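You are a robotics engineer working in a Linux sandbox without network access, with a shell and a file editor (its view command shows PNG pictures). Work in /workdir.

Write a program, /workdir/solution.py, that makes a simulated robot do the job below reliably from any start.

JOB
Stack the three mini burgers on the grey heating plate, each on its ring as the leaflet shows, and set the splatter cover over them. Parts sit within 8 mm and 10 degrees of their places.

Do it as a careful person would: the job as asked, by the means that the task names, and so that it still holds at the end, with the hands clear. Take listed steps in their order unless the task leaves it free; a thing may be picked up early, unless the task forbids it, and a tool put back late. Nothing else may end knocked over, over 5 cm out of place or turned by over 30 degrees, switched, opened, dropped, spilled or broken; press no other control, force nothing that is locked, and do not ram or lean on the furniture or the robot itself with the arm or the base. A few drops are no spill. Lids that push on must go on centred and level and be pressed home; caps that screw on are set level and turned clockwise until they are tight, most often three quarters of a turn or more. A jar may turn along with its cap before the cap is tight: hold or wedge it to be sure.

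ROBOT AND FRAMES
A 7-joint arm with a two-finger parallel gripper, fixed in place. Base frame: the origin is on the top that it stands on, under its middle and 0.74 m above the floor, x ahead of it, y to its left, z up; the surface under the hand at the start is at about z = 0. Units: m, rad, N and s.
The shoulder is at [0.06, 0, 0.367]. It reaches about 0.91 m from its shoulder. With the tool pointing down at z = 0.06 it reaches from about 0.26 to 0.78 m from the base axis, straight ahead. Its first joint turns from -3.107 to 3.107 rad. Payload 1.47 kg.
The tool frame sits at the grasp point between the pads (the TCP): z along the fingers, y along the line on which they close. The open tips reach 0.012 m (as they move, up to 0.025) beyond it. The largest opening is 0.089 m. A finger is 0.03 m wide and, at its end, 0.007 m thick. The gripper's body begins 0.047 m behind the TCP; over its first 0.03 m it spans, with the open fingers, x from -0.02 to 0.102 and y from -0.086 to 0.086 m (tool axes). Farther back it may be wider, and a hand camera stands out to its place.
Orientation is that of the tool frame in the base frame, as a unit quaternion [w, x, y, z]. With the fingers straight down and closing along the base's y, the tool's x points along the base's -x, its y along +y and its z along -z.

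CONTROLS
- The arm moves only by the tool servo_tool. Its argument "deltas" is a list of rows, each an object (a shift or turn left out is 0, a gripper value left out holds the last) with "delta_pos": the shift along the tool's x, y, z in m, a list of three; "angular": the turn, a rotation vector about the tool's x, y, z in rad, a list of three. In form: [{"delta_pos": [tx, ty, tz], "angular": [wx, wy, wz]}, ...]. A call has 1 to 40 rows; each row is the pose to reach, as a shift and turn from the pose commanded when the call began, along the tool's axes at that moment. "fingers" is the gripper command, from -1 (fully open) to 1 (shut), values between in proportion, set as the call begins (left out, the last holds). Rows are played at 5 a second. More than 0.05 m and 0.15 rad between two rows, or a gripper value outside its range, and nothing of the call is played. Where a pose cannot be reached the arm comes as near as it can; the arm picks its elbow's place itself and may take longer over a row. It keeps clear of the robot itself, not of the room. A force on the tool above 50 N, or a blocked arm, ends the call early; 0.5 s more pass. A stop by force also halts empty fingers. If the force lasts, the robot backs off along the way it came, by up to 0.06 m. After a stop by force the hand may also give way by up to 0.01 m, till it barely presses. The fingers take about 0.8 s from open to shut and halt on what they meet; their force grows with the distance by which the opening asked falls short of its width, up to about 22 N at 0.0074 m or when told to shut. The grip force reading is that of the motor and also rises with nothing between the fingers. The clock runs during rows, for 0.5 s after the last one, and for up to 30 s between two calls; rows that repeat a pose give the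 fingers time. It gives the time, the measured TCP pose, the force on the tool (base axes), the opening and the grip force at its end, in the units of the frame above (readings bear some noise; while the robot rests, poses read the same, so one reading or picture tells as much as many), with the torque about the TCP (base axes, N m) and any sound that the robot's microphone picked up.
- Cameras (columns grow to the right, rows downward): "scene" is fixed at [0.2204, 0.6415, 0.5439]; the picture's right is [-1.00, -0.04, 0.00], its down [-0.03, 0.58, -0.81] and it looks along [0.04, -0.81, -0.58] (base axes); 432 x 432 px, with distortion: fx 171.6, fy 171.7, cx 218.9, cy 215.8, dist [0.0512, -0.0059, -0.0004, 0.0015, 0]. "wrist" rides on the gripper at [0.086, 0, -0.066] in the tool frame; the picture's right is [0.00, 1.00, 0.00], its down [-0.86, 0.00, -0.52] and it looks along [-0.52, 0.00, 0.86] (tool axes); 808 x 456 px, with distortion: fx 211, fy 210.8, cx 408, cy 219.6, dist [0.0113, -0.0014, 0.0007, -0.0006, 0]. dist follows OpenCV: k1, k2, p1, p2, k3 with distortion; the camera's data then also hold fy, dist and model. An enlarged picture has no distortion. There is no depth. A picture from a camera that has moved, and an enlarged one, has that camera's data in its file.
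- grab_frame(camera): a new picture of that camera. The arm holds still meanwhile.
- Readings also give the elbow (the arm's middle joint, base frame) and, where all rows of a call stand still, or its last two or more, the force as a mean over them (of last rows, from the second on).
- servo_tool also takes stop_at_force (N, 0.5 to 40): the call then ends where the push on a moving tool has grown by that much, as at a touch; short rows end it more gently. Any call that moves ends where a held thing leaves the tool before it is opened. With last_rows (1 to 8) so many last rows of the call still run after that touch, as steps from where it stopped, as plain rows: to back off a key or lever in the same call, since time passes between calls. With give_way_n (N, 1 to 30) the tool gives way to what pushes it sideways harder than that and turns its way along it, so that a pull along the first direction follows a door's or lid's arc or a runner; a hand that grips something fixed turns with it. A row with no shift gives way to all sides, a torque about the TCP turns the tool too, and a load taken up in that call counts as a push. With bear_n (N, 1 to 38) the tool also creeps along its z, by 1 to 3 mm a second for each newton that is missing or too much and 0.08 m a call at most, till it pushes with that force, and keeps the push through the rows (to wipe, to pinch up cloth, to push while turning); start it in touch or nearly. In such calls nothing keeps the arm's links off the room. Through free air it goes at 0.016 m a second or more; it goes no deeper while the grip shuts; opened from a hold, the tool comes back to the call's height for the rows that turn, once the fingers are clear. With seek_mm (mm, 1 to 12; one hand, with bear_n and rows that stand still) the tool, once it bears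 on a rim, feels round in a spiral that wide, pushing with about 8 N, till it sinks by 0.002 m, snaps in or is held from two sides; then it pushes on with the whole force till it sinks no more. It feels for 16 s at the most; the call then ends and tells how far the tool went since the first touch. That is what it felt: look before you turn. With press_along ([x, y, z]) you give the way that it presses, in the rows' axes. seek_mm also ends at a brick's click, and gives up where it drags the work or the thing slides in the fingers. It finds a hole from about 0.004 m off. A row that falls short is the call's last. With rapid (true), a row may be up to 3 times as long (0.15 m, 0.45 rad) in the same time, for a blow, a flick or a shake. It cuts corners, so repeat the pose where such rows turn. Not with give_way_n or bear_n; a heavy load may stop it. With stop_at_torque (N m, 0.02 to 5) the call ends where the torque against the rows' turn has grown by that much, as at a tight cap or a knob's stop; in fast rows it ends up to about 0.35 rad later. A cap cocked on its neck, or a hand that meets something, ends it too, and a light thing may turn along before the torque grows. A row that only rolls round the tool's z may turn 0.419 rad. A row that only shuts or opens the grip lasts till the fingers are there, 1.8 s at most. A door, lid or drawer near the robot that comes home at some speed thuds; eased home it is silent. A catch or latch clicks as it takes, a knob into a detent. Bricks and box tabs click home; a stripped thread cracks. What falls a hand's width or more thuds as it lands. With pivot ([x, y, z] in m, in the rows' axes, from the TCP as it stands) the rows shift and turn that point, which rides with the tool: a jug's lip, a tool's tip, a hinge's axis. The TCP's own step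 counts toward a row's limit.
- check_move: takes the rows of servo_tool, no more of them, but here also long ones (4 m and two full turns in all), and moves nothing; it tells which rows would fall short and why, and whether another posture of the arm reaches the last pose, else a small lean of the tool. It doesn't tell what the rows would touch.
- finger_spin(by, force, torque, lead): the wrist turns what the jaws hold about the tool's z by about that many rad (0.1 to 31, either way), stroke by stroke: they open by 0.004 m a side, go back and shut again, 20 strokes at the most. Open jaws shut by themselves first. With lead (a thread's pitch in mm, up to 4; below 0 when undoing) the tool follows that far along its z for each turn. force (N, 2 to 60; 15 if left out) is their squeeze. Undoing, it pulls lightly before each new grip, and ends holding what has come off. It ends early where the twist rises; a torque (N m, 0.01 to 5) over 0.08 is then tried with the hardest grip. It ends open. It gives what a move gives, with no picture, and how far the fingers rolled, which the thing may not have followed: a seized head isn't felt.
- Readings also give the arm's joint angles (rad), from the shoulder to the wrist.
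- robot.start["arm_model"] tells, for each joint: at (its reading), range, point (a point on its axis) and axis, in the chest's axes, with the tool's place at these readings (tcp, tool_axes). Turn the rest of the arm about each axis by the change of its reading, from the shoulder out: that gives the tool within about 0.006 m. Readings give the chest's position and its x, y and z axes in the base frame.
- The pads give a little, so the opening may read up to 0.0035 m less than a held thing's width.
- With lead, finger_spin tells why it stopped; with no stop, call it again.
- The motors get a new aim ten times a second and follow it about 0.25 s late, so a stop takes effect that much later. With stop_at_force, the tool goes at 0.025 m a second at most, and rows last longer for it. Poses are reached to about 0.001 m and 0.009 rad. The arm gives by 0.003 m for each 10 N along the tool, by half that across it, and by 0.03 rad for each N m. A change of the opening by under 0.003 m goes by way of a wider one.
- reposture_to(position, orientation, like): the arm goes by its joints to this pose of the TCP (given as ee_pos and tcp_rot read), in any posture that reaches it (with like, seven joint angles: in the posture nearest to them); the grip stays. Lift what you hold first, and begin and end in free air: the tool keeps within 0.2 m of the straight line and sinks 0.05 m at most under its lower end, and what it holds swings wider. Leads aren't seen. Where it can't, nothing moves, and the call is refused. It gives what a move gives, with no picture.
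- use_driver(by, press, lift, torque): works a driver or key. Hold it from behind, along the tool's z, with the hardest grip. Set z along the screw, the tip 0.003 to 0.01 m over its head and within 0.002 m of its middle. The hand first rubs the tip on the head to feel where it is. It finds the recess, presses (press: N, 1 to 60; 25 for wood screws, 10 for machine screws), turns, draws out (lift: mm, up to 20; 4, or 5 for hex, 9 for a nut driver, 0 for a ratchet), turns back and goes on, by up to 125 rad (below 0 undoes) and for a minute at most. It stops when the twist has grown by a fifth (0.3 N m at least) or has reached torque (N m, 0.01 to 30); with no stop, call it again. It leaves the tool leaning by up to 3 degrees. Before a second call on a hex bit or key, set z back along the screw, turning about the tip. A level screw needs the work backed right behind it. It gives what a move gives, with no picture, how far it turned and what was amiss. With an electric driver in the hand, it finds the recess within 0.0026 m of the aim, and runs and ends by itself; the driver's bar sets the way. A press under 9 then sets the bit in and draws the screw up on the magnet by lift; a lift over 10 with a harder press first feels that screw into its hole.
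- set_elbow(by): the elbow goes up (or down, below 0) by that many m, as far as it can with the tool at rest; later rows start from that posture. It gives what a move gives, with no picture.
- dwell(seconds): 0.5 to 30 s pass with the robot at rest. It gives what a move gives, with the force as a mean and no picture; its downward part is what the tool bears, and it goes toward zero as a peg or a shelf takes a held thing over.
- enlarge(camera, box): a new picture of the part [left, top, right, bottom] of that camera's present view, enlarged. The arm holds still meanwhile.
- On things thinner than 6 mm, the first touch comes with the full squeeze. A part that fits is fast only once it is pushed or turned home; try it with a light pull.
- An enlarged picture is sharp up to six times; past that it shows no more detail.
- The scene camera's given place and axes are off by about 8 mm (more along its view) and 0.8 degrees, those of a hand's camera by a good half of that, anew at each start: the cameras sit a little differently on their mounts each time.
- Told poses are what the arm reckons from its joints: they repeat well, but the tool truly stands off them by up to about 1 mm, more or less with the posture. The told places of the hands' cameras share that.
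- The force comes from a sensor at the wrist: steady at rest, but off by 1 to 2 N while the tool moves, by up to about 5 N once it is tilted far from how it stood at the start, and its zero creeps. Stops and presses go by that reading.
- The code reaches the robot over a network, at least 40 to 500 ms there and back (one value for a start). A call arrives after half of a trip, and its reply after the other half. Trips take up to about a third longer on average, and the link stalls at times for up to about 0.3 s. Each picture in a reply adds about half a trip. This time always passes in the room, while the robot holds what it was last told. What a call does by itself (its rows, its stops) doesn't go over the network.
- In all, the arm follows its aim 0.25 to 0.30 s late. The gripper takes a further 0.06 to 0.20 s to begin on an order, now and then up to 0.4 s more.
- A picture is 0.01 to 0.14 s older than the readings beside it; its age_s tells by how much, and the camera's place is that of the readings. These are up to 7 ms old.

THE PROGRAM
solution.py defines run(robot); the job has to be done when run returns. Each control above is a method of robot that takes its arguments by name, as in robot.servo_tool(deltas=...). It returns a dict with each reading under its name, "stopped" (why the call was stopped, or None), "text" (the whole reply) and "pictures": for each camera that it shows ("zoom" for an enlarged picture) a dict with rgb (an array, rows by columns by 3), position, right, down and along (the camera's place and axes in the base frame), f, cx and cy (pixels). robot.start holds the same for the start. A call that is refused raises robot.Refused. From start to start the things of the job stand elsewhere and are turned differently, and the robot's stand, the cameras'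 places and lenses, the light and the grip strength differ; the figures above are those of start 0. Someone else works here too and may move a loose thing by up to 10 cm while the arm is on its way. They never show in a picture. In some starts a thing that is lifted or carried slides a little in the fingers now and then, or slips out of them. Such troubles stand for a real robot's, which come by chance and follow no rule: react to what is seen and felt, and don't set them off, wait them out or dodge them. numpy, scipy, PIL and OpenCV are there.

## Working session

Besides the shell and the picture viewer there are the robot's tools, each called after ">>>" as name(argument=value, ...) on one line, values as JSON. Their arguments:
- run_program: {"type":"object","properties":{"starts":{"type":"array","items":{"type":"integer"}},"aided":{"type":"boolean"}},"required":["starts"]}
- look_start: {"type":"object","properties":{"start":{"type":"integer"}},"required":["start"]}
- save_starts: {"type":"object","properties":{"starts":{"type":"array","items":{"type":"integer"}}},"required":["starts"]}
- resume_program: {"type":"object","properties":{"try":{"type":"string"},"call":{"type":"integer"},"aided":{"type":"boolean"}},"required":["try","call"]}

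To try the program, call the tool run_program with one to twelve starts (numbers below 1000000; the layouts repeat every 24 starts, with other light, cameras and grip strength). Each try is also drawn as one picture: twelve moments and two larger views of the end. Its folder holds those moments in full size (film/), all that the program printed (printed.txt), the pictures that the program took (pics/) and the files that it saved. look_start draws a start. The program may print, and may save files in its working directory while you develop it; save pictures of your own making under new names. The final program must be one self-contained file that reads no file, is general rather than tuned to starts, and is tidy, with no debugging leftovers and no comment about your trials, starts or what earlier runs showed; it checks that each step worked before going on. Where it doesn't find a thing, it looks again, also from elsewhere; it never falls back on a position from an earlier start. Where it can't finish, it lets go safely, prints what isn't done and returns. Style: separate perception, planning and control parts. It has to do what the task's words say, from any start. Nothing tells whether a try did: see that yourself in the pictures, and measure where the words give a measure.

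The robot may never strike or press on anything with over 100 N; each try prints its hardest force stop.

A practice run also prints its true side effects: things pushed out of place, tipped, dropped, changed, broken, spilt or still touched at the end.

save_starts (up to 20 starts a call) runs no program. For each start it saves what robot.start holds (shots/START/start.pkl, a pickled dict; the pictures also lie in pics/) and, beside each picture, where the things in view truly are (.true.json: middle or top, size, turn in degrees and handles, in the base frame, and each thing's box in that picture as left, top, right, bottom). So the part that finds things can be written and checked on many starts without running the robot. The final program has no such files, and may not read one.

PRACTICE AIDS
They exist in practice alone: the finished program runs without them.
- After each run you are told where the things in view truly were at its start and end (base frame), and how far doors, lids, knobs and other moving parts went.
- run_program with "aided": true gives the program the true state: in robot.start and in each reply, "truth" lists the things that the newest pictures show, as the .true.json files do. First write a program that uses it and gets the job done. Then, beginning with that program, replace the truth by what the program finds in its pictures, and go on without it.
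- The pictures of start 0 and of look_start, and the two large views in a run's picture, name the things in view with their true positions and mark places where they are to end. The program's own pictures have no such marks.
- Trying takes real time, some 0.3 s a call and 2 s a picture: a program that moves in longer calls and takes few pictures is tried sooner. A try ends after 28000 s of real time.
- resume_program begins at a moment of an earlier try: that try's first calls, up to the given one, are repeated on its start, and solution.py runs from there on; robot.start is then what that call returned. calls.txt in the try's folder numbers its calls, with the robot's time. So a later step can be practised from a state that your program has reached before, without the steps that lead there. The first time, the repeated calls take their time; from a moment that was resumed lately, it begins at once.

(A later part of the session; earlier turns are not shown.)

>>> run_program(starts=[432,433,434,435,436,437,438,439,440,441,442,443], aided=false)

```text
start 432: the program ran to its end; ended at 722 s after 366 calls; force stops 0; side effects: none; picture: runs/043_start432/film.png
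truly, at the start (base frame, m): heating plate middle [0.273, -0.2, 0.007], turned -90.0 degrees; mini bun base middle [0.201, 0.058, 0.018], turned -53.0 degrees; mini patty middle [0.234, -0.513, 0.016], turned -97.0 degrees; cheddar square middle [0.414, -0.608, 0.02], turned -90.0 degrees; tomato slice middle [0.435, -0.699, 0.005], turned -73.0 degrees; mini bun top middle [0.406, 0.161, 0.017], turned 80.0 degrees; mini bun base middle [0.524, 0.268, 0.008], turned 62.0 degrees; mini patty middle [0.558, -0.449, 0.006], turned 68.0 degrees; cheddar square middle [0.414, -0.52, 0.02], turned -90.0 degrees; mini patty middle [0.276, -0.401, 0.016], turned -161.0 degrees; mini bun top middle [0.433, 0.026, 0.012], turned 93.0 degrees; mini bun base middle [0.185, 0.306, 0.015], turned 153.0 degrees; chicken fillet middle [0.178, -0.3, 0.008], turned -145.0 degrees; onion ring middle [0.32, -0.683, 0.006], turned -179.0 degrees; cheddar square middle [0.414, -0.432, 0.02], turned -90.0 degrees; mini bun top middle [0.292, 0.02, 0.02], turned 167.0 degrees
truly, at the end (base frame, m): heating plate middle [0.273, -0.2, 0.007], turned -90.0 degrees; mini bun base middle [0.274, -0.114, 0.014], turned -115.0 degrees; mini patty middle [0.274, -0.114, 0.028], turned -66.0 degrees; cheddar square middle [0.274, -0.285, 0.051], turned -93.0 degrees; mini bun top middle [0.273, -0.286, 0.065], turned 35.0 degrees; mini patty middle [0.273, -0.199, 0.044], turned 68.0 degrees; mini patty middle [0.273, -0.198, 0.028], turned -161.0 degrees; mini bun top middle [0.274, -0.2, 0.062], turned 33.0 degrees; mini bun base middle [0.274, -0.199, 0.014], turned 121.0 degrees; chicken fillet middle [0.276, -0.286, 0.029], turned 154.0 degrees; cheddar square middle [0.274, -0.198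, 0.036], turned 2.0 degrees; mini bun top middle [0.275, -0.114, 0.059], turned 31.0 degrees; splatter cover middle [0.274, -0.201, 0.057], turned -90.0 degrees; leaflet middle [0.643, -0.142, 0.133], turned -94.0 degrees; fillings board middle [0.328, -0.519, 0.009], turned -90.0 degrees
Done: the three burgers are stacked and covered.

start 433: the program ran to its end; ended at 588 s after 393 calls; force stops 0; side effects: none; picture: runs/043_start433/film.png
truly, at the start (base frame, m): heating plate middle [0.273, -0.2, 0.007], turned -90.0 degrees; mini bun base middle [0.311, 0.203, 0.018], turned 98.0 degrees; mini patty middle [0.59, -0.572, 0.006], turned -68.0 degrees; cheddar square middle [0.414, -0.608, 0.02], turned -90.0 degrees; tomato slice middle [0.301, -0.557, 0.015], turned -101.0 degrees; mini bun top middle [0.344, -0.001, 0.022], turned 135.0 degrees; mini bun base middle [0.475, 0.008, 0.008], turned -3.0 degrees; mini patty middle [0.245, -0.474, 0.016], turned -170.0 degrees; cheddar square middle [0.414, -0.52, 0.02], turned -90.0 degrees; mini patty middle [0.344, -0.738, 0.006], turned -101.0 degrees; mini bun top middle [0.44, 0.097, 0.012], turned -157.0 degrees; mini bun base middle [0.327, 0.336, 0.008], turned 24.0 degrees; chicken fillet middle [0.282, -0.197, 0.014], turned 6.0 degrees; onion ring middle [0.217, -0.391, 0.016], turned 173.0 degrees; cheddar square middle [0.414, -0.432, 0.02], turned -90.0 degrees; mini bun top middle [0.417, 0.197, 0.019], turned 22.0 degrees
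truly, at the end (base frame, m): heating plate middle [0.273, -0.2, 0.007], turned -90.0 degrees; mini bun base middle [0.273, -0.201, 0.014], turned 10.0 degrees; mini patty middle [0.272, -0.113, 0.028], turned -158.0 degrees; cheddar square middle [0.272, -0.287, 0.051], turned -90.0 degrees; mini bun top middle [0.273, -0.114, 0.059], turned 90.0 degrees; mini bun base middle [0.273, -0.115, 0.014], turned -48.0 degrees; mini patty middle [0.272, -0.199, 0.028], turned -141.0 degrees; cheddar square middle [0.273, -0.114, 0.036], turned 2.0 degrees; mini patty middle [0.272, -0.199, 0.044], turned -117.0 degrees; mini bun top middle [0.273, -0.2, 0.062], turned 129.0 degrees; mini bun base middle [0.273, -0.287, 0.014], turned -66.0 degrees; chicken fillet middle [0.273, -0.286, 0.029], turned -10.0 degrees; cheddar square middle [0.273, -0.2, 0.036], turned -88.0 degrees; mini bun top middle [0.272, -0.286, 0.065], turned -56.0 degrees; splatter cover middle [0.274, -0.201, 0.057], turned -90.0 degrees; leaflet middle [0.626, -0.267, 0.133], turned -86.0 degrees
Done: the three burgers are stacked and covered.

start 434: the program ran to its end; ended at 639 s after 406 calls; force stops 0; side effects: none; picture: runs/043_start434/film.png
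truly, at the start (base frame, m): heating plate middle [0.236, -0.125, 0.007], turned -90.0 degrees; mini bun base middle [0.295, 0.051, 0.018], turned 162.0 degrees; mini patty middle [0.29, -0.584, 0.016], turned 87.0 degrees; cheddar square middle [0.452, -0.551, 0.02], turned -86.0 degrees; tomato slice middle [0.088, -0.269, 0.005], turned -18.0 degrees; mini bun top middle [0.22, 0.216, 0.022], turned 162.0 degrees; mini bun base middle [0.425, 0.056, 0.008], turned 67.0 degrees; mini patty middle [0.302, -0.418, 0.016], turned -79.0 degrees; cheddar square middle [0.445, -0.463, 0.02], turned -86.0 degrees; mini patty middle [0.235, -0.131, 0.012], turned 122.0 degrees; mini bun top middle [0.434, 0.155, 0.012], turned -151.0 degrees; mini bun base middle [0.49, 0.308, 0.008], turned -157.0 degrees; chicken fillet middle [0.258, -0.235, 0.014], turned 90.0 degrees; onion ring middle [0.064, -0.483, 0.006], turned -86.0 degrees; cheddar square middle [0.439, -0.375, 0.02], turned -86.0 degrees; mini bun top middle [0.213, 0.348, 0.018], turned 76.0 degrees
truly, at the end (base frame, m): heating plate middle [0.236, -0.126, 0.007], turned -90.0 degrees; mini bun base middle [0.236, -0.039, 0.014], turned 132.0 degrees; mini patty middle [0.237, -0.126, 0.044], turned 132.0 degrees; cheddar square middle [0.236, -0.213, 0.051], turned 0.0 degrees; tomato slice middle [0.237, -0.039, 0.042], turned 43.0 degrees; mini bun top middle [0.236, -0.039, 0.059], turned 41.0 degrees; mini bun base middle [0.237, -0.126, 0.014], turned -23.0 degrees; mini patty middle [0.238, -0.04, 0.028], turned -7.0 degrees; cheddar square middle [0.238, -0.04, 0.036], turned 0.0 degrees; mini patty middle [0.237, -0.126, 0.028], turned 107.0 degrees; mini bun top middle [0.237, -0.125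, 0.062], turned 89.0 degrees; mini bun base middle [0.237, -0.211, 0.014], turned 125.0 degrees; chicken fillet middle [0.237, -0.212, 0.029], turned 150.0 degrees; onion ring middle [0.236, -0.21, 0.043], turned -41.0 degrees; cheddar square middle [0.236, -0.125, 0.036], turned 0.0 degrees; mini bun top middle [0.237, -0.21, 0.065], turned -75.0 degrees
Trouble: the tomato slice is not in the hand.
Done: the three burgers are stacked and covered.

start 435: the program ran to its end; ended at 594 s after 396 calls; force stops 0; side effects: none; picture: runs/043_start435/film.png
truly, at the start (base frame, m): heating plate middle [0.275, 0.061, 0.007], turned -94.0 degrees; mini bun base middle [0.234, 0.286, 0.018], turned -90.0 degrees; mini patty middle [0.442, -0.446, 0.006], turned 70.0 degrees; cheddar square middle [0.414, -0.358, 0.02], turned -90.0 degrees; tomato slice middle [0.531, -0.373, 0.005], turned 64.0 degrees; mini bun top middle [0.467, 0.299, 0.012], turned -132.0 degrees; mini bun base middle [0.557, 0.425, 0.008], turned -82.0 degrees; mini patty middle [0.061, -0.27, 0.006], turned -156.0 degrees; cheddar square middle [0.414, -0.27, 0.02], turned -90.0 degrees; mini patty middle [0.191, -0.182, 0.014], turned 128.0 degrees; mini bun top middle [0.266, 0.061, 0.018], turned -79.0 degrees; mini bun base middle [0.241, 0.572, 0.008], turned 127.0 degrees; chicken fillet middle [0.55, -0.166, 0.008], turned -124.0 degrees; onion ring middle [0.316, -0.299, 0.016], turned 39.0 degrees; cheddar square middle [0.414, -0.182, 0.02], turned -90.0 degrees; mini bun top middle [0.362, 0.585, 0.012], turned 21.0 degrees
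truly, at the end (base frame, m): heating plate middle [0.275, 0.061, 0.007], turned -94.0 degrees; mini bun base middle [0.281, 0.147, 0.014], turned -138.0 degrees; mini patty middle [0.275, 0.061, 0.044], turned 141.0 degrees; mini bun top middle [0.275, 0.062, 0.062], turned 135.0 degrees; mini bun base middle [0.275, 0.061, 0.014], turned -56.0 degrees; mini patty middle [0.28, 0.147, 0.028], turned -24.0 degrees; cheddar square middle [0.281, 0.147, 0.036], turned -5.0 degrees; mini patty middle [0.277, 0.061, 0.028], turned 141.0 degrees; mini bun top middle [0.279, 0.146, 0.059], turned -79.0 degrees; mini bun base middle [0.269, -0.024, 0.014], turned 20.0 degrees; chicken fillet middle [0.272, -0.025, 0.029], turned -68.0 degrees; cheddar square middle [0.276, 0.062, 0.036], turned -4.0 degrees; mini bun top middle [0.271, -0.025, 0.065], turned -91.0 degrees; splatter cover middle [0.276, 0.06, 0.057], turned -93.0 degrees; leaflet middle [0.645, 0.109, 0.133], turned -90.0 degrees; bun board middle [0.308, 0.37, 0.005], turned -90.0 degrees
Done: the three burgers are stacked and covered.

start 436: the program ran to its end; ended at 647 s after 407 calls; force stops 0; side effects: none; picture: runs/043_start436/film.png
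truly, at the start (base frame, m): heating plate middle [0.289, -0.061, 0.007], turned -89.0 degrees; mini bun base middle [0.52, 0.214, 0.008], turned 59.0 degrees; mini patty middle [0.127, -0.238, 0.006], turned -171.0 degrees; cheddar square middle [0.414, -0.458, 0.02], turned -90.0 degrees; tomato slice middle [0.247, -0.501, 0.015], turned -96.0 degrees; mini bun top middle [0.428, 0.128, 0.012], turned -1.0 degrees; mini bun base middle [0.211, 0.452, 0.008], turned 77.0 degrees; mini patty middle [0.268, -0.042, 0.012], turned -62.0 degrees; cheddar square middle [0.414, -0.37, 0.02], turned -90.0 degrees; mini patty middle [0.353, -0.575, 0.006], turned 116.0 degrees; mini bun top middle [0.137, 0.298, 0.022], turned 133.0 degrees; mini bun base middle [0.351, 0.141, 0.008], turned -176.0 degrees; chicken fillet middle [0.491, -0.341, 0.008], turned -25.0 degrees; onion ring middle [0.208, -0.418, 0.016], turned -38.0 degrees; cheddar square middle [0.414, -0.282, 0.02], turned -90.0 degrees; mini bun top middle [0.295, 0.41, 0.02], turned 121.0 degrees
truly, at the end (base frame, m): heating plate middle [0.289, -0.062, 0.007], turned -89.0 degrees; mini bun base middle [0.288, -0.061, 0.014], turned -13.0 degrees; mini patty middle [0.289, -0.061, 0.028], turned 175.0 degrees; cheddar square middle [0.292, -0.147, 0.051], turned 6.0 degrees; mini bun top middle [0.288, 0.024, 0.059], turned -29.0 degrees; mini bun base middle [0.292, -0.148, 0.014], turned -26.0 degrees; mini patty middle [0.287, 0.024, 0.028], turned -75.0 degrees; mini patty middle [0.289, -0.062, 0.044], turned 148.0 degrees; mini bun top middle [0.29, -0.062, 0.062], turned -33.0 degrees; chicken fillet middle [0.29, -0.147, 0.029], turned -53.0 degrees; cheddar square middle [0.29,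 -0.062, 0.036], turned 5.0 degrees; mini bun top middle [0.291, -0.147, 0.065], turned 20.0 degrees; splatter cover middle [0.29, -0.064, 0.057], turned 92.0 degrees; leaflet middle [0.656, -0.082, 0.133], turned -88.0 degrees; fillings board middle [0.328, -0.37, 0.009], turned -90.0 degrees
Trouble: the patty is not in the hand.
Trouble: the bun top is not in the hand.
Done: the three burgers are stacked and covered.

start 437: the program ran to its end; ended at 538 s after 385 calls; force stops 0; side effects: none; picture: runs/043_start437/film.png
truly, at the start (base frame, m): heating plate middle [0.276, -0.246, 0.007], turned -95.0 degrees; mini bun base middle [0.234, 0.028, 0.018], turned -13.0 degrees; mini patty middle [0.125, -0.608, 0.006], turned -173.0 degrees; cheddar square middle [0.414, -0.658, 0.02], turned -90.0 degrees; tomato slice middle [0.089, -0.514, 0.005], turned -165.0 degrees; mini bun top middle [0.3, -0.186, 0.018], turned 73.0 degrees; mini bun base middle [0.424, 0.219, 0.018], turned 163.0 degrees; mini patty middle [0.332, -0.572, 0.016], turned -123.0 degrees; cheddar square middle [0.414, -0.57, 0.02], turned -90.0 degrees; mini patty middle [0.318, -0.677, 0.016], turned -167.0 degrees; mini bun top middle [0.401, 0.076, 0.022], turned -99.0 degrees; mini bun base middle [0.473, -0.013, 0.008], turned 38.0 degrees; chicken fillet middle [0.244, -0.332, 0.016], turned -5.0 degrees; onion ring middle [0.52, -0.532, 0.006], turned -139.0 degrees; cheddar square middle [0.414, -0.482, 0.02], turned -90.0 degrees; mini bun top middle [0.346, 0.254, 0.018], turned 23.0 degrees
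truly, at the end (base frame, m): heating plate middle [0.276, -0.246, 0.007], turned -95.0 degrees; mini bun base middle [0.283, -0.162, 0.014], turned -93.0 degrees; mini patty middle [0.283, -0.159, 0.028], turned -146.0 degrees; cheddar square middle [0.268, -0.332, 0.051], turned -5.0 degrees; mini bun top middle [0.276, -0.246, 0.062], turned -7.0 degrees; mini patty middle [0.276, -0.246, 0.028], turned -97.0 degrees; cheddar square middle [0.283, -0.161, 0.036], turned -3.0 degrees; mini patty middle [0.276, -0.246, 0.044], turned -126.0 degrees; mini bun top middle [0.283, -0.16, 0.059], turned -149.0 degrees; mini bun base middle [0.276, -0.247, 0.014], turned -58.0 degrees; chicken fillet middle [0.27, -0.332, 0.029], turned -85.0 degrees; cheddar square middle [0.276, -0.245, 0.036], turned -7.0 degrees; mini bun top middle [0.269, -0.332, 0.065], turned -115.0 degrees; splatter cover middle [0.277, -0.248, 0.057], turned -95.0 degrees; leaflet middle [0.656, -0.231, 0.133], turned -91.0 degrees; fillings board middle [0.328, -0.57, 0.009], turned -90.0 degrees
Done: the three burgers are stacked and covered.

start 438: the program ran to its end; ended at 573 s after 395 calls; force stops 0; side effects: none; picture: runs/043_start438/film.png
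truly, at the start (base frame, m): heating plate middle [0.254, -0.143, 0.007], turned -93.0 degrees; mini bun base middle [0.276, -0.228, 0.016], turned 15.0 degrees; mini patty middle [0.32, -0.693, 0.006], turned 75.0 degrees; cheddar square middle [0.414, -0.558, 0.02], turned -90.0 degrees; tomato slice middle [0.231, -0.586, 0.015], turned 87.0 degrees; mini bun top middle [0.222, 0.078, 0.021], turned 25.0 degrees; mini bun base middle [0.421, 0.128, 0.008], turned 138.0 degrees; mini patty middle [0.501, -0.44, 0.006], turned 166.0 degrees; cheddar square middle [0.414, -0.47, 0.02], turned -90.0 degrees; mini patty middle [0.199, -0.344, 0.016], turned 65.0 degrees; mini bun top middle [0.271, -0.049, 0.018], turned -93.0 degrees; mini bun base middle [0.236, 0.232, 0.018], turned 150.0 degrees; chicken fillet middle [0.563, -0.346, 0.008], turned -168.0 degrees; onion ring middle [0.193, -0.461, 0.015], turned 31.0 degrees; cheddar square middle [0.414, -0.382, 0.02], turned -90.0 degrees; mini bun top middle [0.327, 0.283, 0.022], turned 170.0 degrees
truly, at the end (base frame, m): heating plate middle [0.254, -0.143, 0.007], turned -93.0 degrees; mini bun base middle [0.249, -0.229, 0.014], turned -32.0 degrees; mini patty middle [0.254, -0.143, 0.044], turned 12.0 degrees; cheddar square middle [0.249, -0.229, 0.051], turned -3.0 degrees; mini bun top middle [0.259, -0.058, 0.059], turned 8.0 degrees; mini bun base middle [0.257, -0.058, 0.014], turned 91.0 degrees; mini patty middle [0.258, -0.057, 0.028], turned -166.0 degrees; cheddar square middle [0.26, -0.058, 0.036], turned -3.0 degrees; mini patty middle [0.254, -0.143, 0.028], turned 107.0 degrees; mini bun top middle [0.25, -0.229, 0.065], turned -171.0 degrees; mini bun base middle [0.254, -0.144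, 0.014], turned 13.0 degrees; chicken fillet middle [0.25, -0.23, 0.029], turned -156.0 degrees; onion ring middle [0.249, -0.229, 0.043], turned -3.0 degrees; cheddar square middle [0.254, -0.143, 0.036], turned 0.0 degrees; mini bun top middle [0.253, -0.144, 0.062], turned 78.0 degrees; splatter cover middle [0.254, -0.146, 0.057], turned -92.0 degrees
Trouble: the tomato slice is not in the hand.
Done: the three burgers are stacked and covered.

start 439: the program ran to its end; ended at 506 s after 367 calls; force stops 0; side effects: none; picture: runs/043_start439/film.png
truly, at the start (base frame, m): heating plate middle [0.328, 0.113, 0.007], turned 146.0 degrees; mini bun base middle [0.306, 0.254, 0.008], turned 30.0 degrees; mini patty middle [0.681, -0.298, 0.006], turned -67.0 degrees; cheddar square middle [0.687, -0.102, 0.02], turned -45.0 degrees; tomato slice middle [0.752, 0.017, 0.005], turned -56.0 degrees; mini bun top middle [0.297, 0.417, 0.012], turned 134.0 degrees; mini bun base middle [0.028, 0.313, 0.018], turned -44.0 degrees; mini patty middle [0.569, -0.276, 0.016], turned -48.0 degrees; cheddar square middle [0.625, -0.039, 0.02], turned -45.0 degrees; mini patty middle [0.276, -0.009, 0.006], turned 8.0 degrees; mini bun top middle [0.29, 0.151, 0.018], turned 135.0 degrees; mini bun base middle [-0.042, 0.465, 0.008], turned 36.0 degrees; chicken fillet middle [0.391, -0.07, 0.015], turned 148.0 degrees; onion ring middle [0.601, -0.191, 0.016], turned 38.0 degrees; cheddar square middle [0.563, 0.023, 0.02], turned -45.0 degrees; mini bun top middle [0.19, 0.464, 0.012], turned -139.0 degrees
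truly, at the end (base frame, m): heating plate middle [0.328, 0.113, 0.007], turned 146.0 degrees; mini bun base middle [0.257, 0.161, 0.014], turned 11.0 degrees; mini patty middle [0.328, 0.113, 0.044], turned -26.0 degrees; cheddar square middle [0.258, 0.162, 0.051], turned 56.0 degrees; tomato slice middle [0.4, 0.065, 0.042], turned -46.0 degrees; mini bun top middle [0.258, 0.162, 0.065], turned 175.0 degrees; mini bun base middle [0.328, 0.112, 0.014], turned -108.0 degrees; mini patty middle [0.399, 0.065, 0.028], turned 53.0 degrees; cheddar square middle [0.329, 0.113, 0.036], turned 53.0 degrees; mini patty middle [0.328, 0.114, 0.028], turned 49.0 degrees; mini bun top middle [0.399, 0.064, 0.059], turned 131.0 degrees; mini bun base middle [0.399, 0.065, 0.014], turned -59.0 degrees; chicken fillet middle [0.257, 0.163, 0.029], turned -131.0 degrees; cheddar square middle [0.399, 0.066, 0.036], turned 55.0 degrees; mini bun top middle [0.328, 0.113, 0.062], turned 171.0 degrees; splatter cover middle [0.328, 0.114, 0.057], turned 145.0 degrees
Done: the three burgers are stacked and covered.

start 440: the program ran to its end; ended at 613 s after 419 calls; force stops 0; side effects: none; picture: runs/043_start440/film.png
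truly, at the start (base frame, m): heating plate middle [0.311, -0.204, 0.007], turned -89.0 degrees; mini bun base middle [0.264, 0.004, 0.018], turned 175.0 degrees; mini patty middle [0.216, -0.67, 0.012], turned 71.0 degrees; cheddar square middle [0.414, -0.608, 0.02], turned -90.0 degrees; tomato slice middle [0.528, -0.509, 0.005], turned 67.0 degrees; mini bun top middle [0.317, -0.219, 0.018], turned 144.0 degrees; mini bun base middle [0.55, 0.218, 0.008], turned -104.0 degrees; mini patty middle [0.178, -0.514, 0.012], turned 117.0 degrees; cheddar square middle [0.414, -0.52, 0.02], turned -90.0 degrees; mini patty middle [0.173, -0.277, 0.006], turned -34.0 degrees; mini bun top middle [0.432, 0.126, 0.012], turned -47.0 degrees; mini bun base middle [0.221, 0.137, 0.018], turned -174.0 degrees; chicken fillet middle [0.487, -0.708, 0.008], turned -168.0 degrees; onion ring middle [0.321, -0.556, 0.016], turned 47.0 degrees; cheddar square middle [0.414, -0.432, 0.02], turned -90.0 degrees; mini bun top middle [0.261, 0.257, 0.022], turned -69.0 degrees
truly, at the end (base frame, m): heating plate middle [0.311, -0.204, 0.007], turned -89.0 degrees; mini bun base middle [0.31, -0.119, 0.014], turned 132.0 degrees; mini patty middle [0.311, -0.204, 0.044], turned 129.0 degrees; cheddar square middle [0.313, -0.291, 0.051], turned -88.0 degrees; mini bun top middle [0.313, -0.29, 0.065], turned 139.0 degrees; mini bun base middle [0.313, -0.291, 0.014], turned -179.0 degrees; mini patty middle [0.309, -0.118, 0.028], turned 74.0 degrees; cheddar square middle [0.31, -0.117, 0.036], turned 1.0 degrees; mini patty middle [0.311, -0.204, 0.028], turned -3.0 degrees; mini bun top middle [0.309, -0.118, 0.059], turned -91.0 degrees; mini bun base middle [0.311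, -0.204, 0.014], turned 83.0 degrees; chicken fillet middle [0.312, -0.289, 0.029], turned -153.0 degrees; cheddar square middle [0.309, -0.204, 0.036], turned -2.0 degrees; mini bun top middle [0.311, -0.205, 0.062], turned -143.0 degrees; splatter cover middle [0.311, -0.207, 0.057], turned 91.0 degrees; leaflet middle [0.655, -0.176, 0.133], turned -95.0 degrees
Trouble: the tomato slice is not in the hand.
Trouble: the tomato slice is not where it was.
Done: the three burgers are stacked and covered.

start 441: the program ran to its end; ended at 586 s after 384 calls; force stops 0; side effects: none; picture: runs/043_start441/film.png
truly, at the start (base frame, m): heating plate middle [0.291, -0.2, 0.007], turned -86.0 degrees; mini bun base middle [0.262, 0.097, 0.018], turned 89.0 degrees; mini patty middle [0.248, -0.521, 0.016], turned 134.0 degrees; cheddar square middle [0.414, -0.608, 0.02], turned -90.0 degrees; tomato slice middle [0.184, -0.644, 0.011], turned -177.0 degrees; mini bun top middle [0.297, -0.107, 0.018], turned 45.0 degrees; mini bun base middle [0.466, 0.016, 0.008], turned 1.0 degrees; mini patty middle [0.115, -0.166, 0.006], turned -32.0 degrees; cheddar square middle [0.414, -0.52, 0.02], turned -90.0 degrees; mini patty middle [0.09, -0.47, 0.006], turned 154.0 degrees; mini bun top middle [0.453, 0.128, 0.012], turned -105.0 degrees; mini bun base middle [0.205, 0.281, 0.018], turned -147.0 degrees; chicken fillet middle [0.278, -0.661, 0.016], turned -131.0 degrees; onion ring middle [0.537, -0.605, 0.006], turned -20.0 degrees; cheddar square middle [0.414, -0.432, 0.02], turned -90.0 degrees; mini bun top middle [0.297, 0.196, 0.022], turned -62.0 degrees
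truly, at the end (base frame, m): heating plate middle [0.291, -0.2, 0.007], turned -86.0 degrees; mini bun base middle [0.284, -0.115, 0.014], turned -43.0 degrees; mini patty middle [0.29, -0.199, 0.028], turned 168.0 degrees; cheddar square middle [0.296, -0.286, 0.051], turned -87.0 degrees; tomato slice middle [0.285, -0.114, 0.042], turned 145.0 degrees; mini bun top middle [0.285, -0.114, 0.059], turned 123.0 degrees; mini bun base middle [0.291, -0.2, 0.014], turned -71.0 degrees; mini patty middle [0.285, -0.116, 0.028], turned -15.0 degrees; cheddar square middle [0.286, -0.114, 0.036], turned 3.0 degrees; mini patty middle [0.29, -0.199, 0.044], turned 172.0 degrees; mini bun top middle [0.289, -0.2, 0.062], turned -161.0 degrees; mini bun base middle [0.296, -0.286, 0.014], turned 111.0 degrees; chicken fillet middle [0.295, -0.283, 0.029], turned -96.0 degrees; cheddar square middle [0.292, -0.2, 0.036], turned 4.0 degrees; mini bun top middle [0.295, -0.286, 0.065], turned -177.0 degrees; splatter cover middle [0.292, -0.2, 0.057], turned -86.0 degrees
Done: the three burgers are stacked and covered.

start 442: the program ran to its end; ended at 596 s after 378 calls; force stops 0; side effects: none; picture: runs/043_start442/film.png
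truly, at the start (base frame, m): heating plate middle [0.292, -0.255, 0.007], turned -90.0 degrees; mini bun base middle [0.503, -0.022, 0.008], turned 179.0 degrees; mini patty middle [0.252, -0.748, 0.014], turned -171.0 degrees; cheddar square middle [0.432, -0.68, 0.02], turned -86.0 degrees; tomato slice middle [0.529, -0.461, 0.005], turned 175.0 degrees; mini bun top middle [0.24, 0.002, 0.022], turned 22.0 degrees; mini bun base middle [0.343, -0.002, 0.018], turned 171.0 degrees; mini patty middle [0.186, -0.49, 0.012], turned 168.0 degrees; cheddar square middle [0.426, -0.592, 0.02], turned -86.0 degrees; mini patty middle [0.292, -0.144, 0.013], turned 180.0 degrees; mini bun top middle [0.402, 0.122, 0.019], turned -157.0 degrees; mini bun base middle [0.277, 0.28, 0.008], turned 99.0 degrees; chicken fillet middle [0.138, -0.293, 0.008], turned 117.0 degrees; onion ring middle [0.079, -0.614, 0.006], turned 72.0 degrees; cheddar square middle [0.42, -0.505, 0.02], turned -86.0 degrees; mini bun top middle [0.38, 0.21, 0.022], turned 17.0 degrees
truly, at the end (base frame, m): heating plate middle [0.292, -0.255, 0.007], turned -90.0 degrees; cheddar square middle [0.292, -0.341, 0.051], turned -91.0 degrees; mini bun top middle [0.292, -0.171, 0.059], turned -24.0 degrees; mini bun base middle [0.292, -0.171, 0.014], turned 125.0 degrees; mini patty middle [0.292, -0.17, 0.028], turned 155.0 degrees; cheddar square middle [0.293, -0.169, 0.036], turned -1.0 degrees; mini patty middle [0.294, -0.256, 0.028], turned -121.0 degrees; mini bun top middle [0.291, -0.256, 0.062], turned 170.0 degrees; chicken fillet middle [0.293, -0.341, 0.029], turned 132.0 degrees; cheddar square middle [0.293, -0.256, 0.036], turned -90.0 degrees; mini bun top middle [0.292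, -0.341, 0.065], turned -74.0 degrees; splatter cover middle [0.293, -0.256, 0.057], turned -90.0 degrees; leaflet middle [0.673, -0.263, 0.133], turned -90.0 degrees; fillings board middle [0.34, -0.598, 0.009], turned -86.0 degrees
Done: the three burgers are stacked and covered.

start 443: the program ran to its end; ended at 611 s after 412 calls; force stops 0; side effects: none; picture: runs/043_start443/film.png
truly, at the start (base frame, m): heating plate middle [0.291, 0.065, 0.007], turned -43.0 degrees; mini bun base middle [0.165, 0.224, 0.018], turned 130.0 degrees; mini patty middle [0.339, -0.009, 0.012], turned 44.0 degrees; cheddar square middle [0.687, -0.102, 0.02], turned -45.0 degrees; tomato slice middle [0.783, 0.01, 0.005], turned 85.0 degrees; mini bun top middle [0.287, 0.354, 0.012], turned 9.0 degrees; mini bun base middle [0.005, 0.249, 0.018], turned 5.0 degrees; mini patty middle [0.676, -0.261, 0.006], turned -104.0 degrees; cheddar square middle [0.625, -0.04, 0.02], turned -45.0 degrees; mini patty middle [0.282, 0.068, 0.012], turned -61.0 degrees; mini bun top middle [0.07, 0.569, 0.012], turned -154.0 degrees; mini bun base middle [-0.045, 0.46, 0.008], turned -4.0 degrees; chicken fillet middle [0.287, -0.112, 0.008], turned 54.0 degrees; onion ring middle [0.45, -0.298, 0.006], turned 112.0 degrees; cheddar square middle [0.563, 0.023, 0.02], turned -45.0 degrees; mini bun top middle [0.214, 0.434, 0.012], turned 110.0 degrees
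truly, at the end (base frame, m): heating plate middle [0.291, 0.065, 0.007], turned -43.0 degrees; mini bun base middle [0.227, 0.123, 0.014], turned 59.0 degrees; mini patty middle [0.228, 0.123, 0.028], turned 17.0 degrees; cheddar square middle [0.355, 0.007, 0.051], turned -40.0 degrees; tomato slice middle [0.228, 0.123, 0.042], turned 54.0 degrees; mini bun top middle [0.227, 0.124, 0.059], turned -63.0 degrees; mini bun base middle [0.291, 0.065, 0.014], turned -67.0 degrees; mini patty middle [0.291, 0.065, 0.044], turned -116.0 degrees; cheddar square middle [0.23, 0.125, 0.036], turned 48.0 degrees; mini patty middle [0.289, 0.065, 0.028], turned -64.0 degrees; mini bun top middle [0.25, 0.23, 0.011], turned 14.0 degrees; mini bun base middle [0.354, 0.007, 0.014], turned -103.0 degrees; chicken fillet middle [0.353, 0.007, 0.029], turned 86.0 degrees; onion ring middle [0.354, 0.006, 0.043], turned 144.0 degrees; cheddar square middle [0.291, 0.064, 0.036], turned 47.0 degrees; mini bun top middle [0.291, 0.065, 0.062], turned 51.0 degrees
Trouble: the bun base is not in the hand.
Trouble: the bun top is not in the hand.
Trouble: the bun top lies the other way up.
Trouble: the upturned bun top lies the other way up.
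Trouble: the bun top lies the other way up.
Trouble: the upturned bun top lies the other way up.
Trouble: the bun top lies the other way up.
Trouble: the upturned bun top is not where it was.
Not done: burger 3 lacks bun top.
Not done: the cover is not in its place.
```

View /workdir/runs/043_start443/film.png

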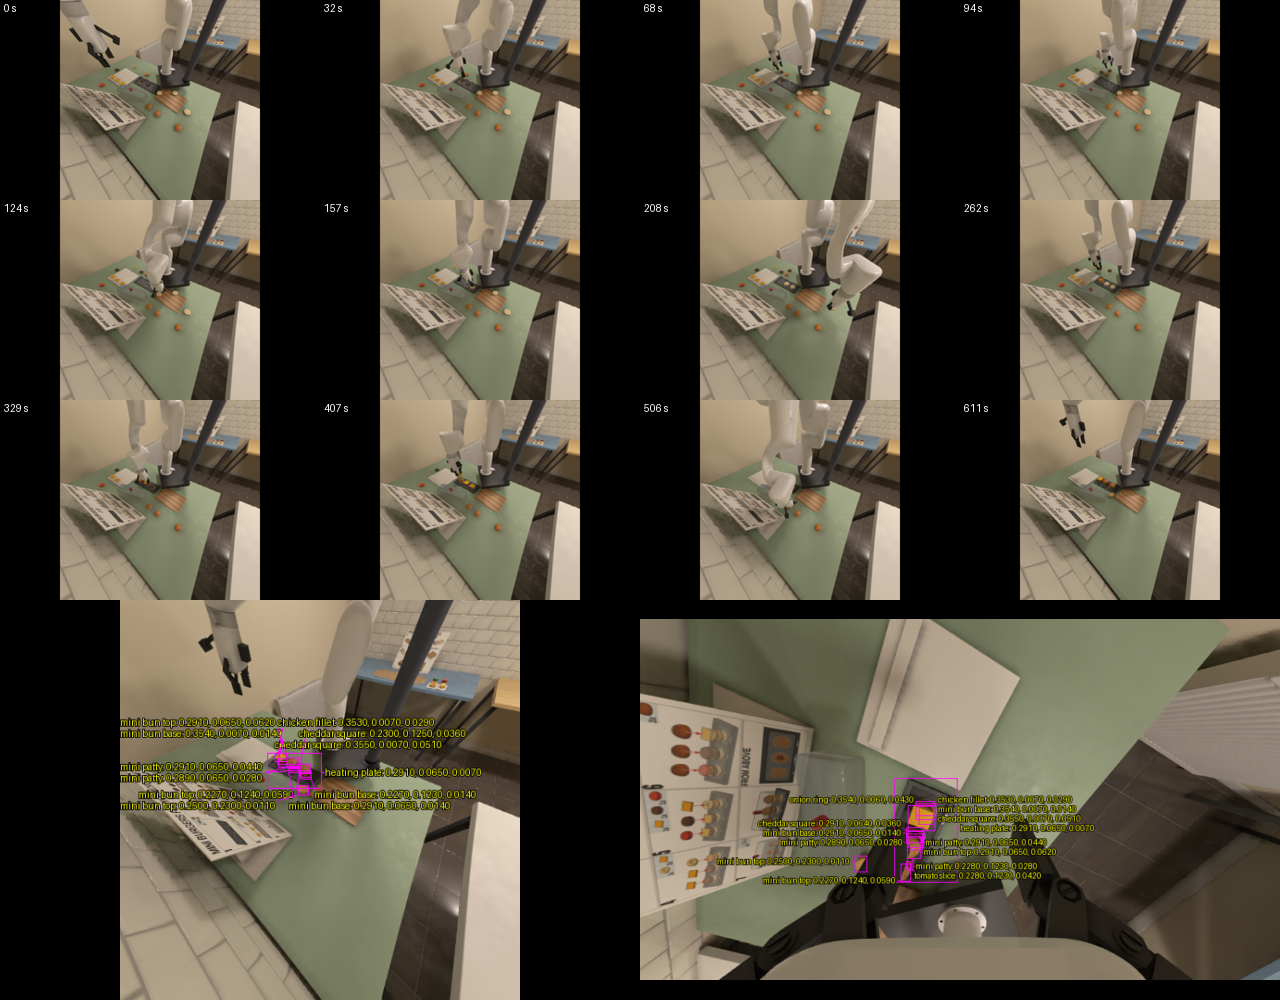

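View /workdir/runs/043_start434/film.png

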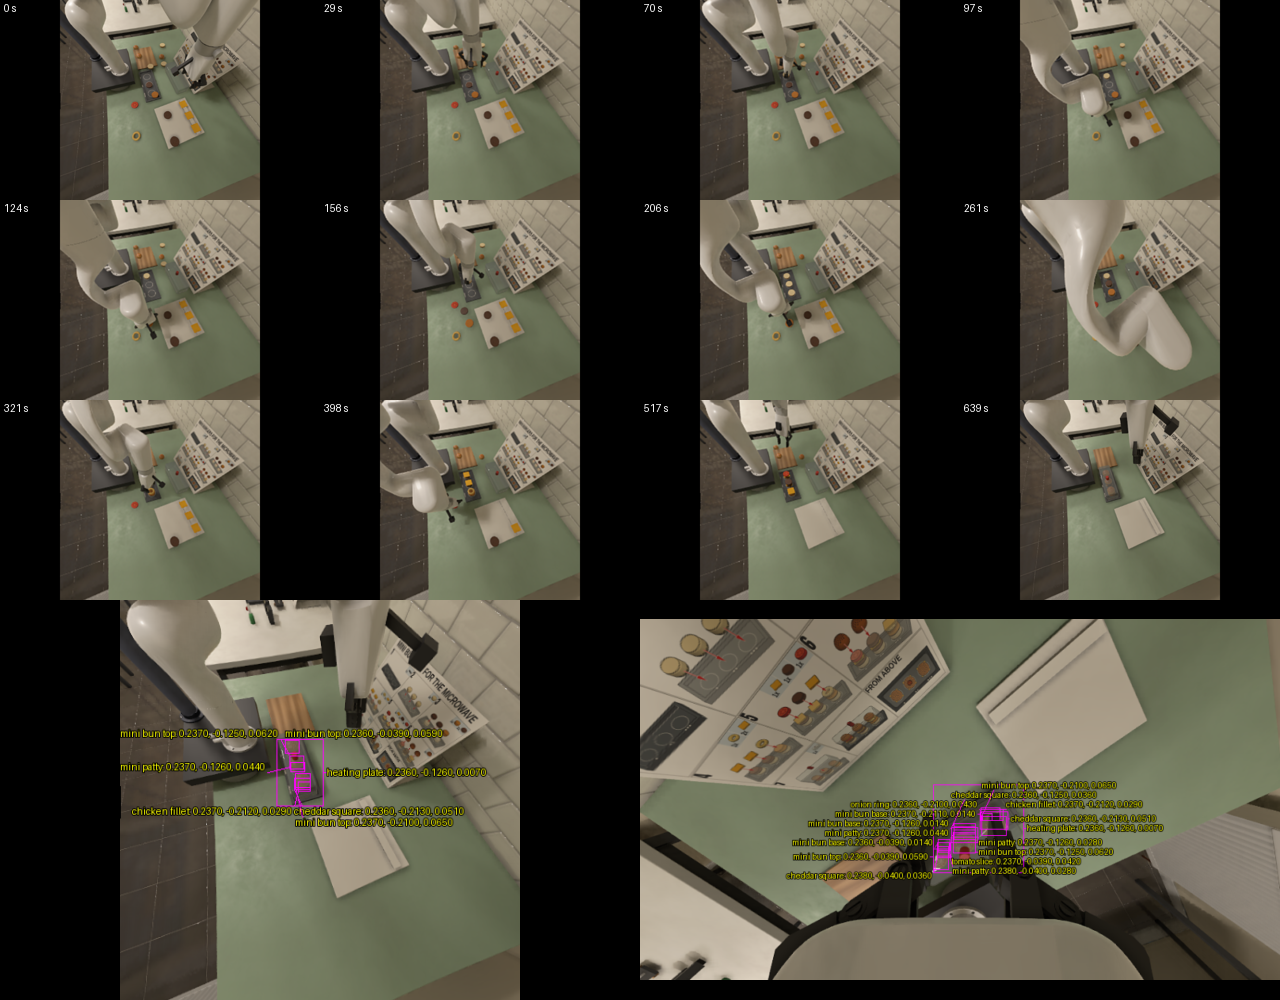

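```bash
cd /workdir && cat runs/043_start443/printed.txt; ls runs/043_start443 runs/043_start443/pics | tail -60; wc -l runs/043_start443/calls.txt; ls src dev | head -100; wc -l src/*
```

```text
Trouble: the bun base is not in the hand.
Trouble: the bun top is not in the hand.
Trouble: the bun top lies the other way up.
Trouble: the upturned bun top lies the other way up.
Trouble: the bun top lies the other way up.
Trouble: the upturned bun top lies the other way up.
Trouble: the bun top lies the other way up.
Trouble: the upturned bun top is not where it was.
Not done: burger 3 lacks bun top.
Not done: the cover is not in its place.
329_wrist.json
329_wrist.png
332_wrist.json
332_wrist.png
340_wrist.json
340_wrist.png
345_wrist.json
345_wrist.png
347_wrist.json
347_wrist.png
350_wrist.json
350_wrist.png
353_wrist.json
353_wrist.png
368_wrist.json
368_wrist.png
373_wrist.json
373_wrist.png
375_wrist.json
375_wrist.png
377_wrist.json
377_wrist.png
381_wrist.json
381_wrist.png
389_wrist.json
389_wrist.png
394_wrist.json
394_wrist.png
396_wrist.json
396_wrist.png
398_wrist.json
398_wrist.png
402_wrist.json
402_wrist.png
410_wrist.json
410_wrist.png
415_wrist.json
415_wrist.png
417_wrist.json
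417_wrist.png
419_wrist.json
419_wrist.png
422_wrist.json
422_wrist.png
439_wrist.json
439_wrist.png
441_wrist.json
441_wrist.png
443_wrist.json
443_wrist.png
445_wrist.json
445_wrist.png
449_wrist.json
449_wrist.png
451_wrist.json
451_wrist.png
453_wrist.json
453_wrist.png
455_wrist.json
455_wrist.png
412 runs/043_start443/calls.txt
dev:
a.png
b.png
build.py
calls.py
col.py
creep.py
diag.py
ds.pkl
ed.py
evalfit.py
exp_cover.py
exp_flip.py
exp_profile.py
exp_resume.py
exp_seed.py
exp_soft.py
exp_top.py
exp_upturn.py
fitstat.py
geo.py
geo2.py
gripstat.py
kin.py
label.py
lib0.py
load.py
m0.png
m1.png
m2.png
mont.py
mount0.npy
plot.py
refused.py
sheet.py
simcover.py
simplan.py
simplate.py
slips.py
softstat.py
sol_025.py
sol_026_final.py
sol_042_final.py
src_025
src_029
src_035
src_037
src_041
survey_only.py
t_face.py
t_flat.py
t_flat2.py
t_flip.py
t_turn.py
t_walls.py
t_wedge.py
t_wedge2.py
tab.py
tones
tplot.py
train.py
truth.py
variants.py
wrap.py

src:
a_head.py
b_job.py
c_view.py
d_fit.py
e_search.py
f_scene.py
g_plan.py
h_control.py
i_steps.py
   142 src/a_head.py
   168 src/b_job.py
   147 src/c_view.py
   210 src/d_fit.py
   124 src/e_search.py
   320 src/f_scene.py
   406 src/g_plan.py
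   115 src/h_control.py
   515 src/i_steps.py
  2147 total
```

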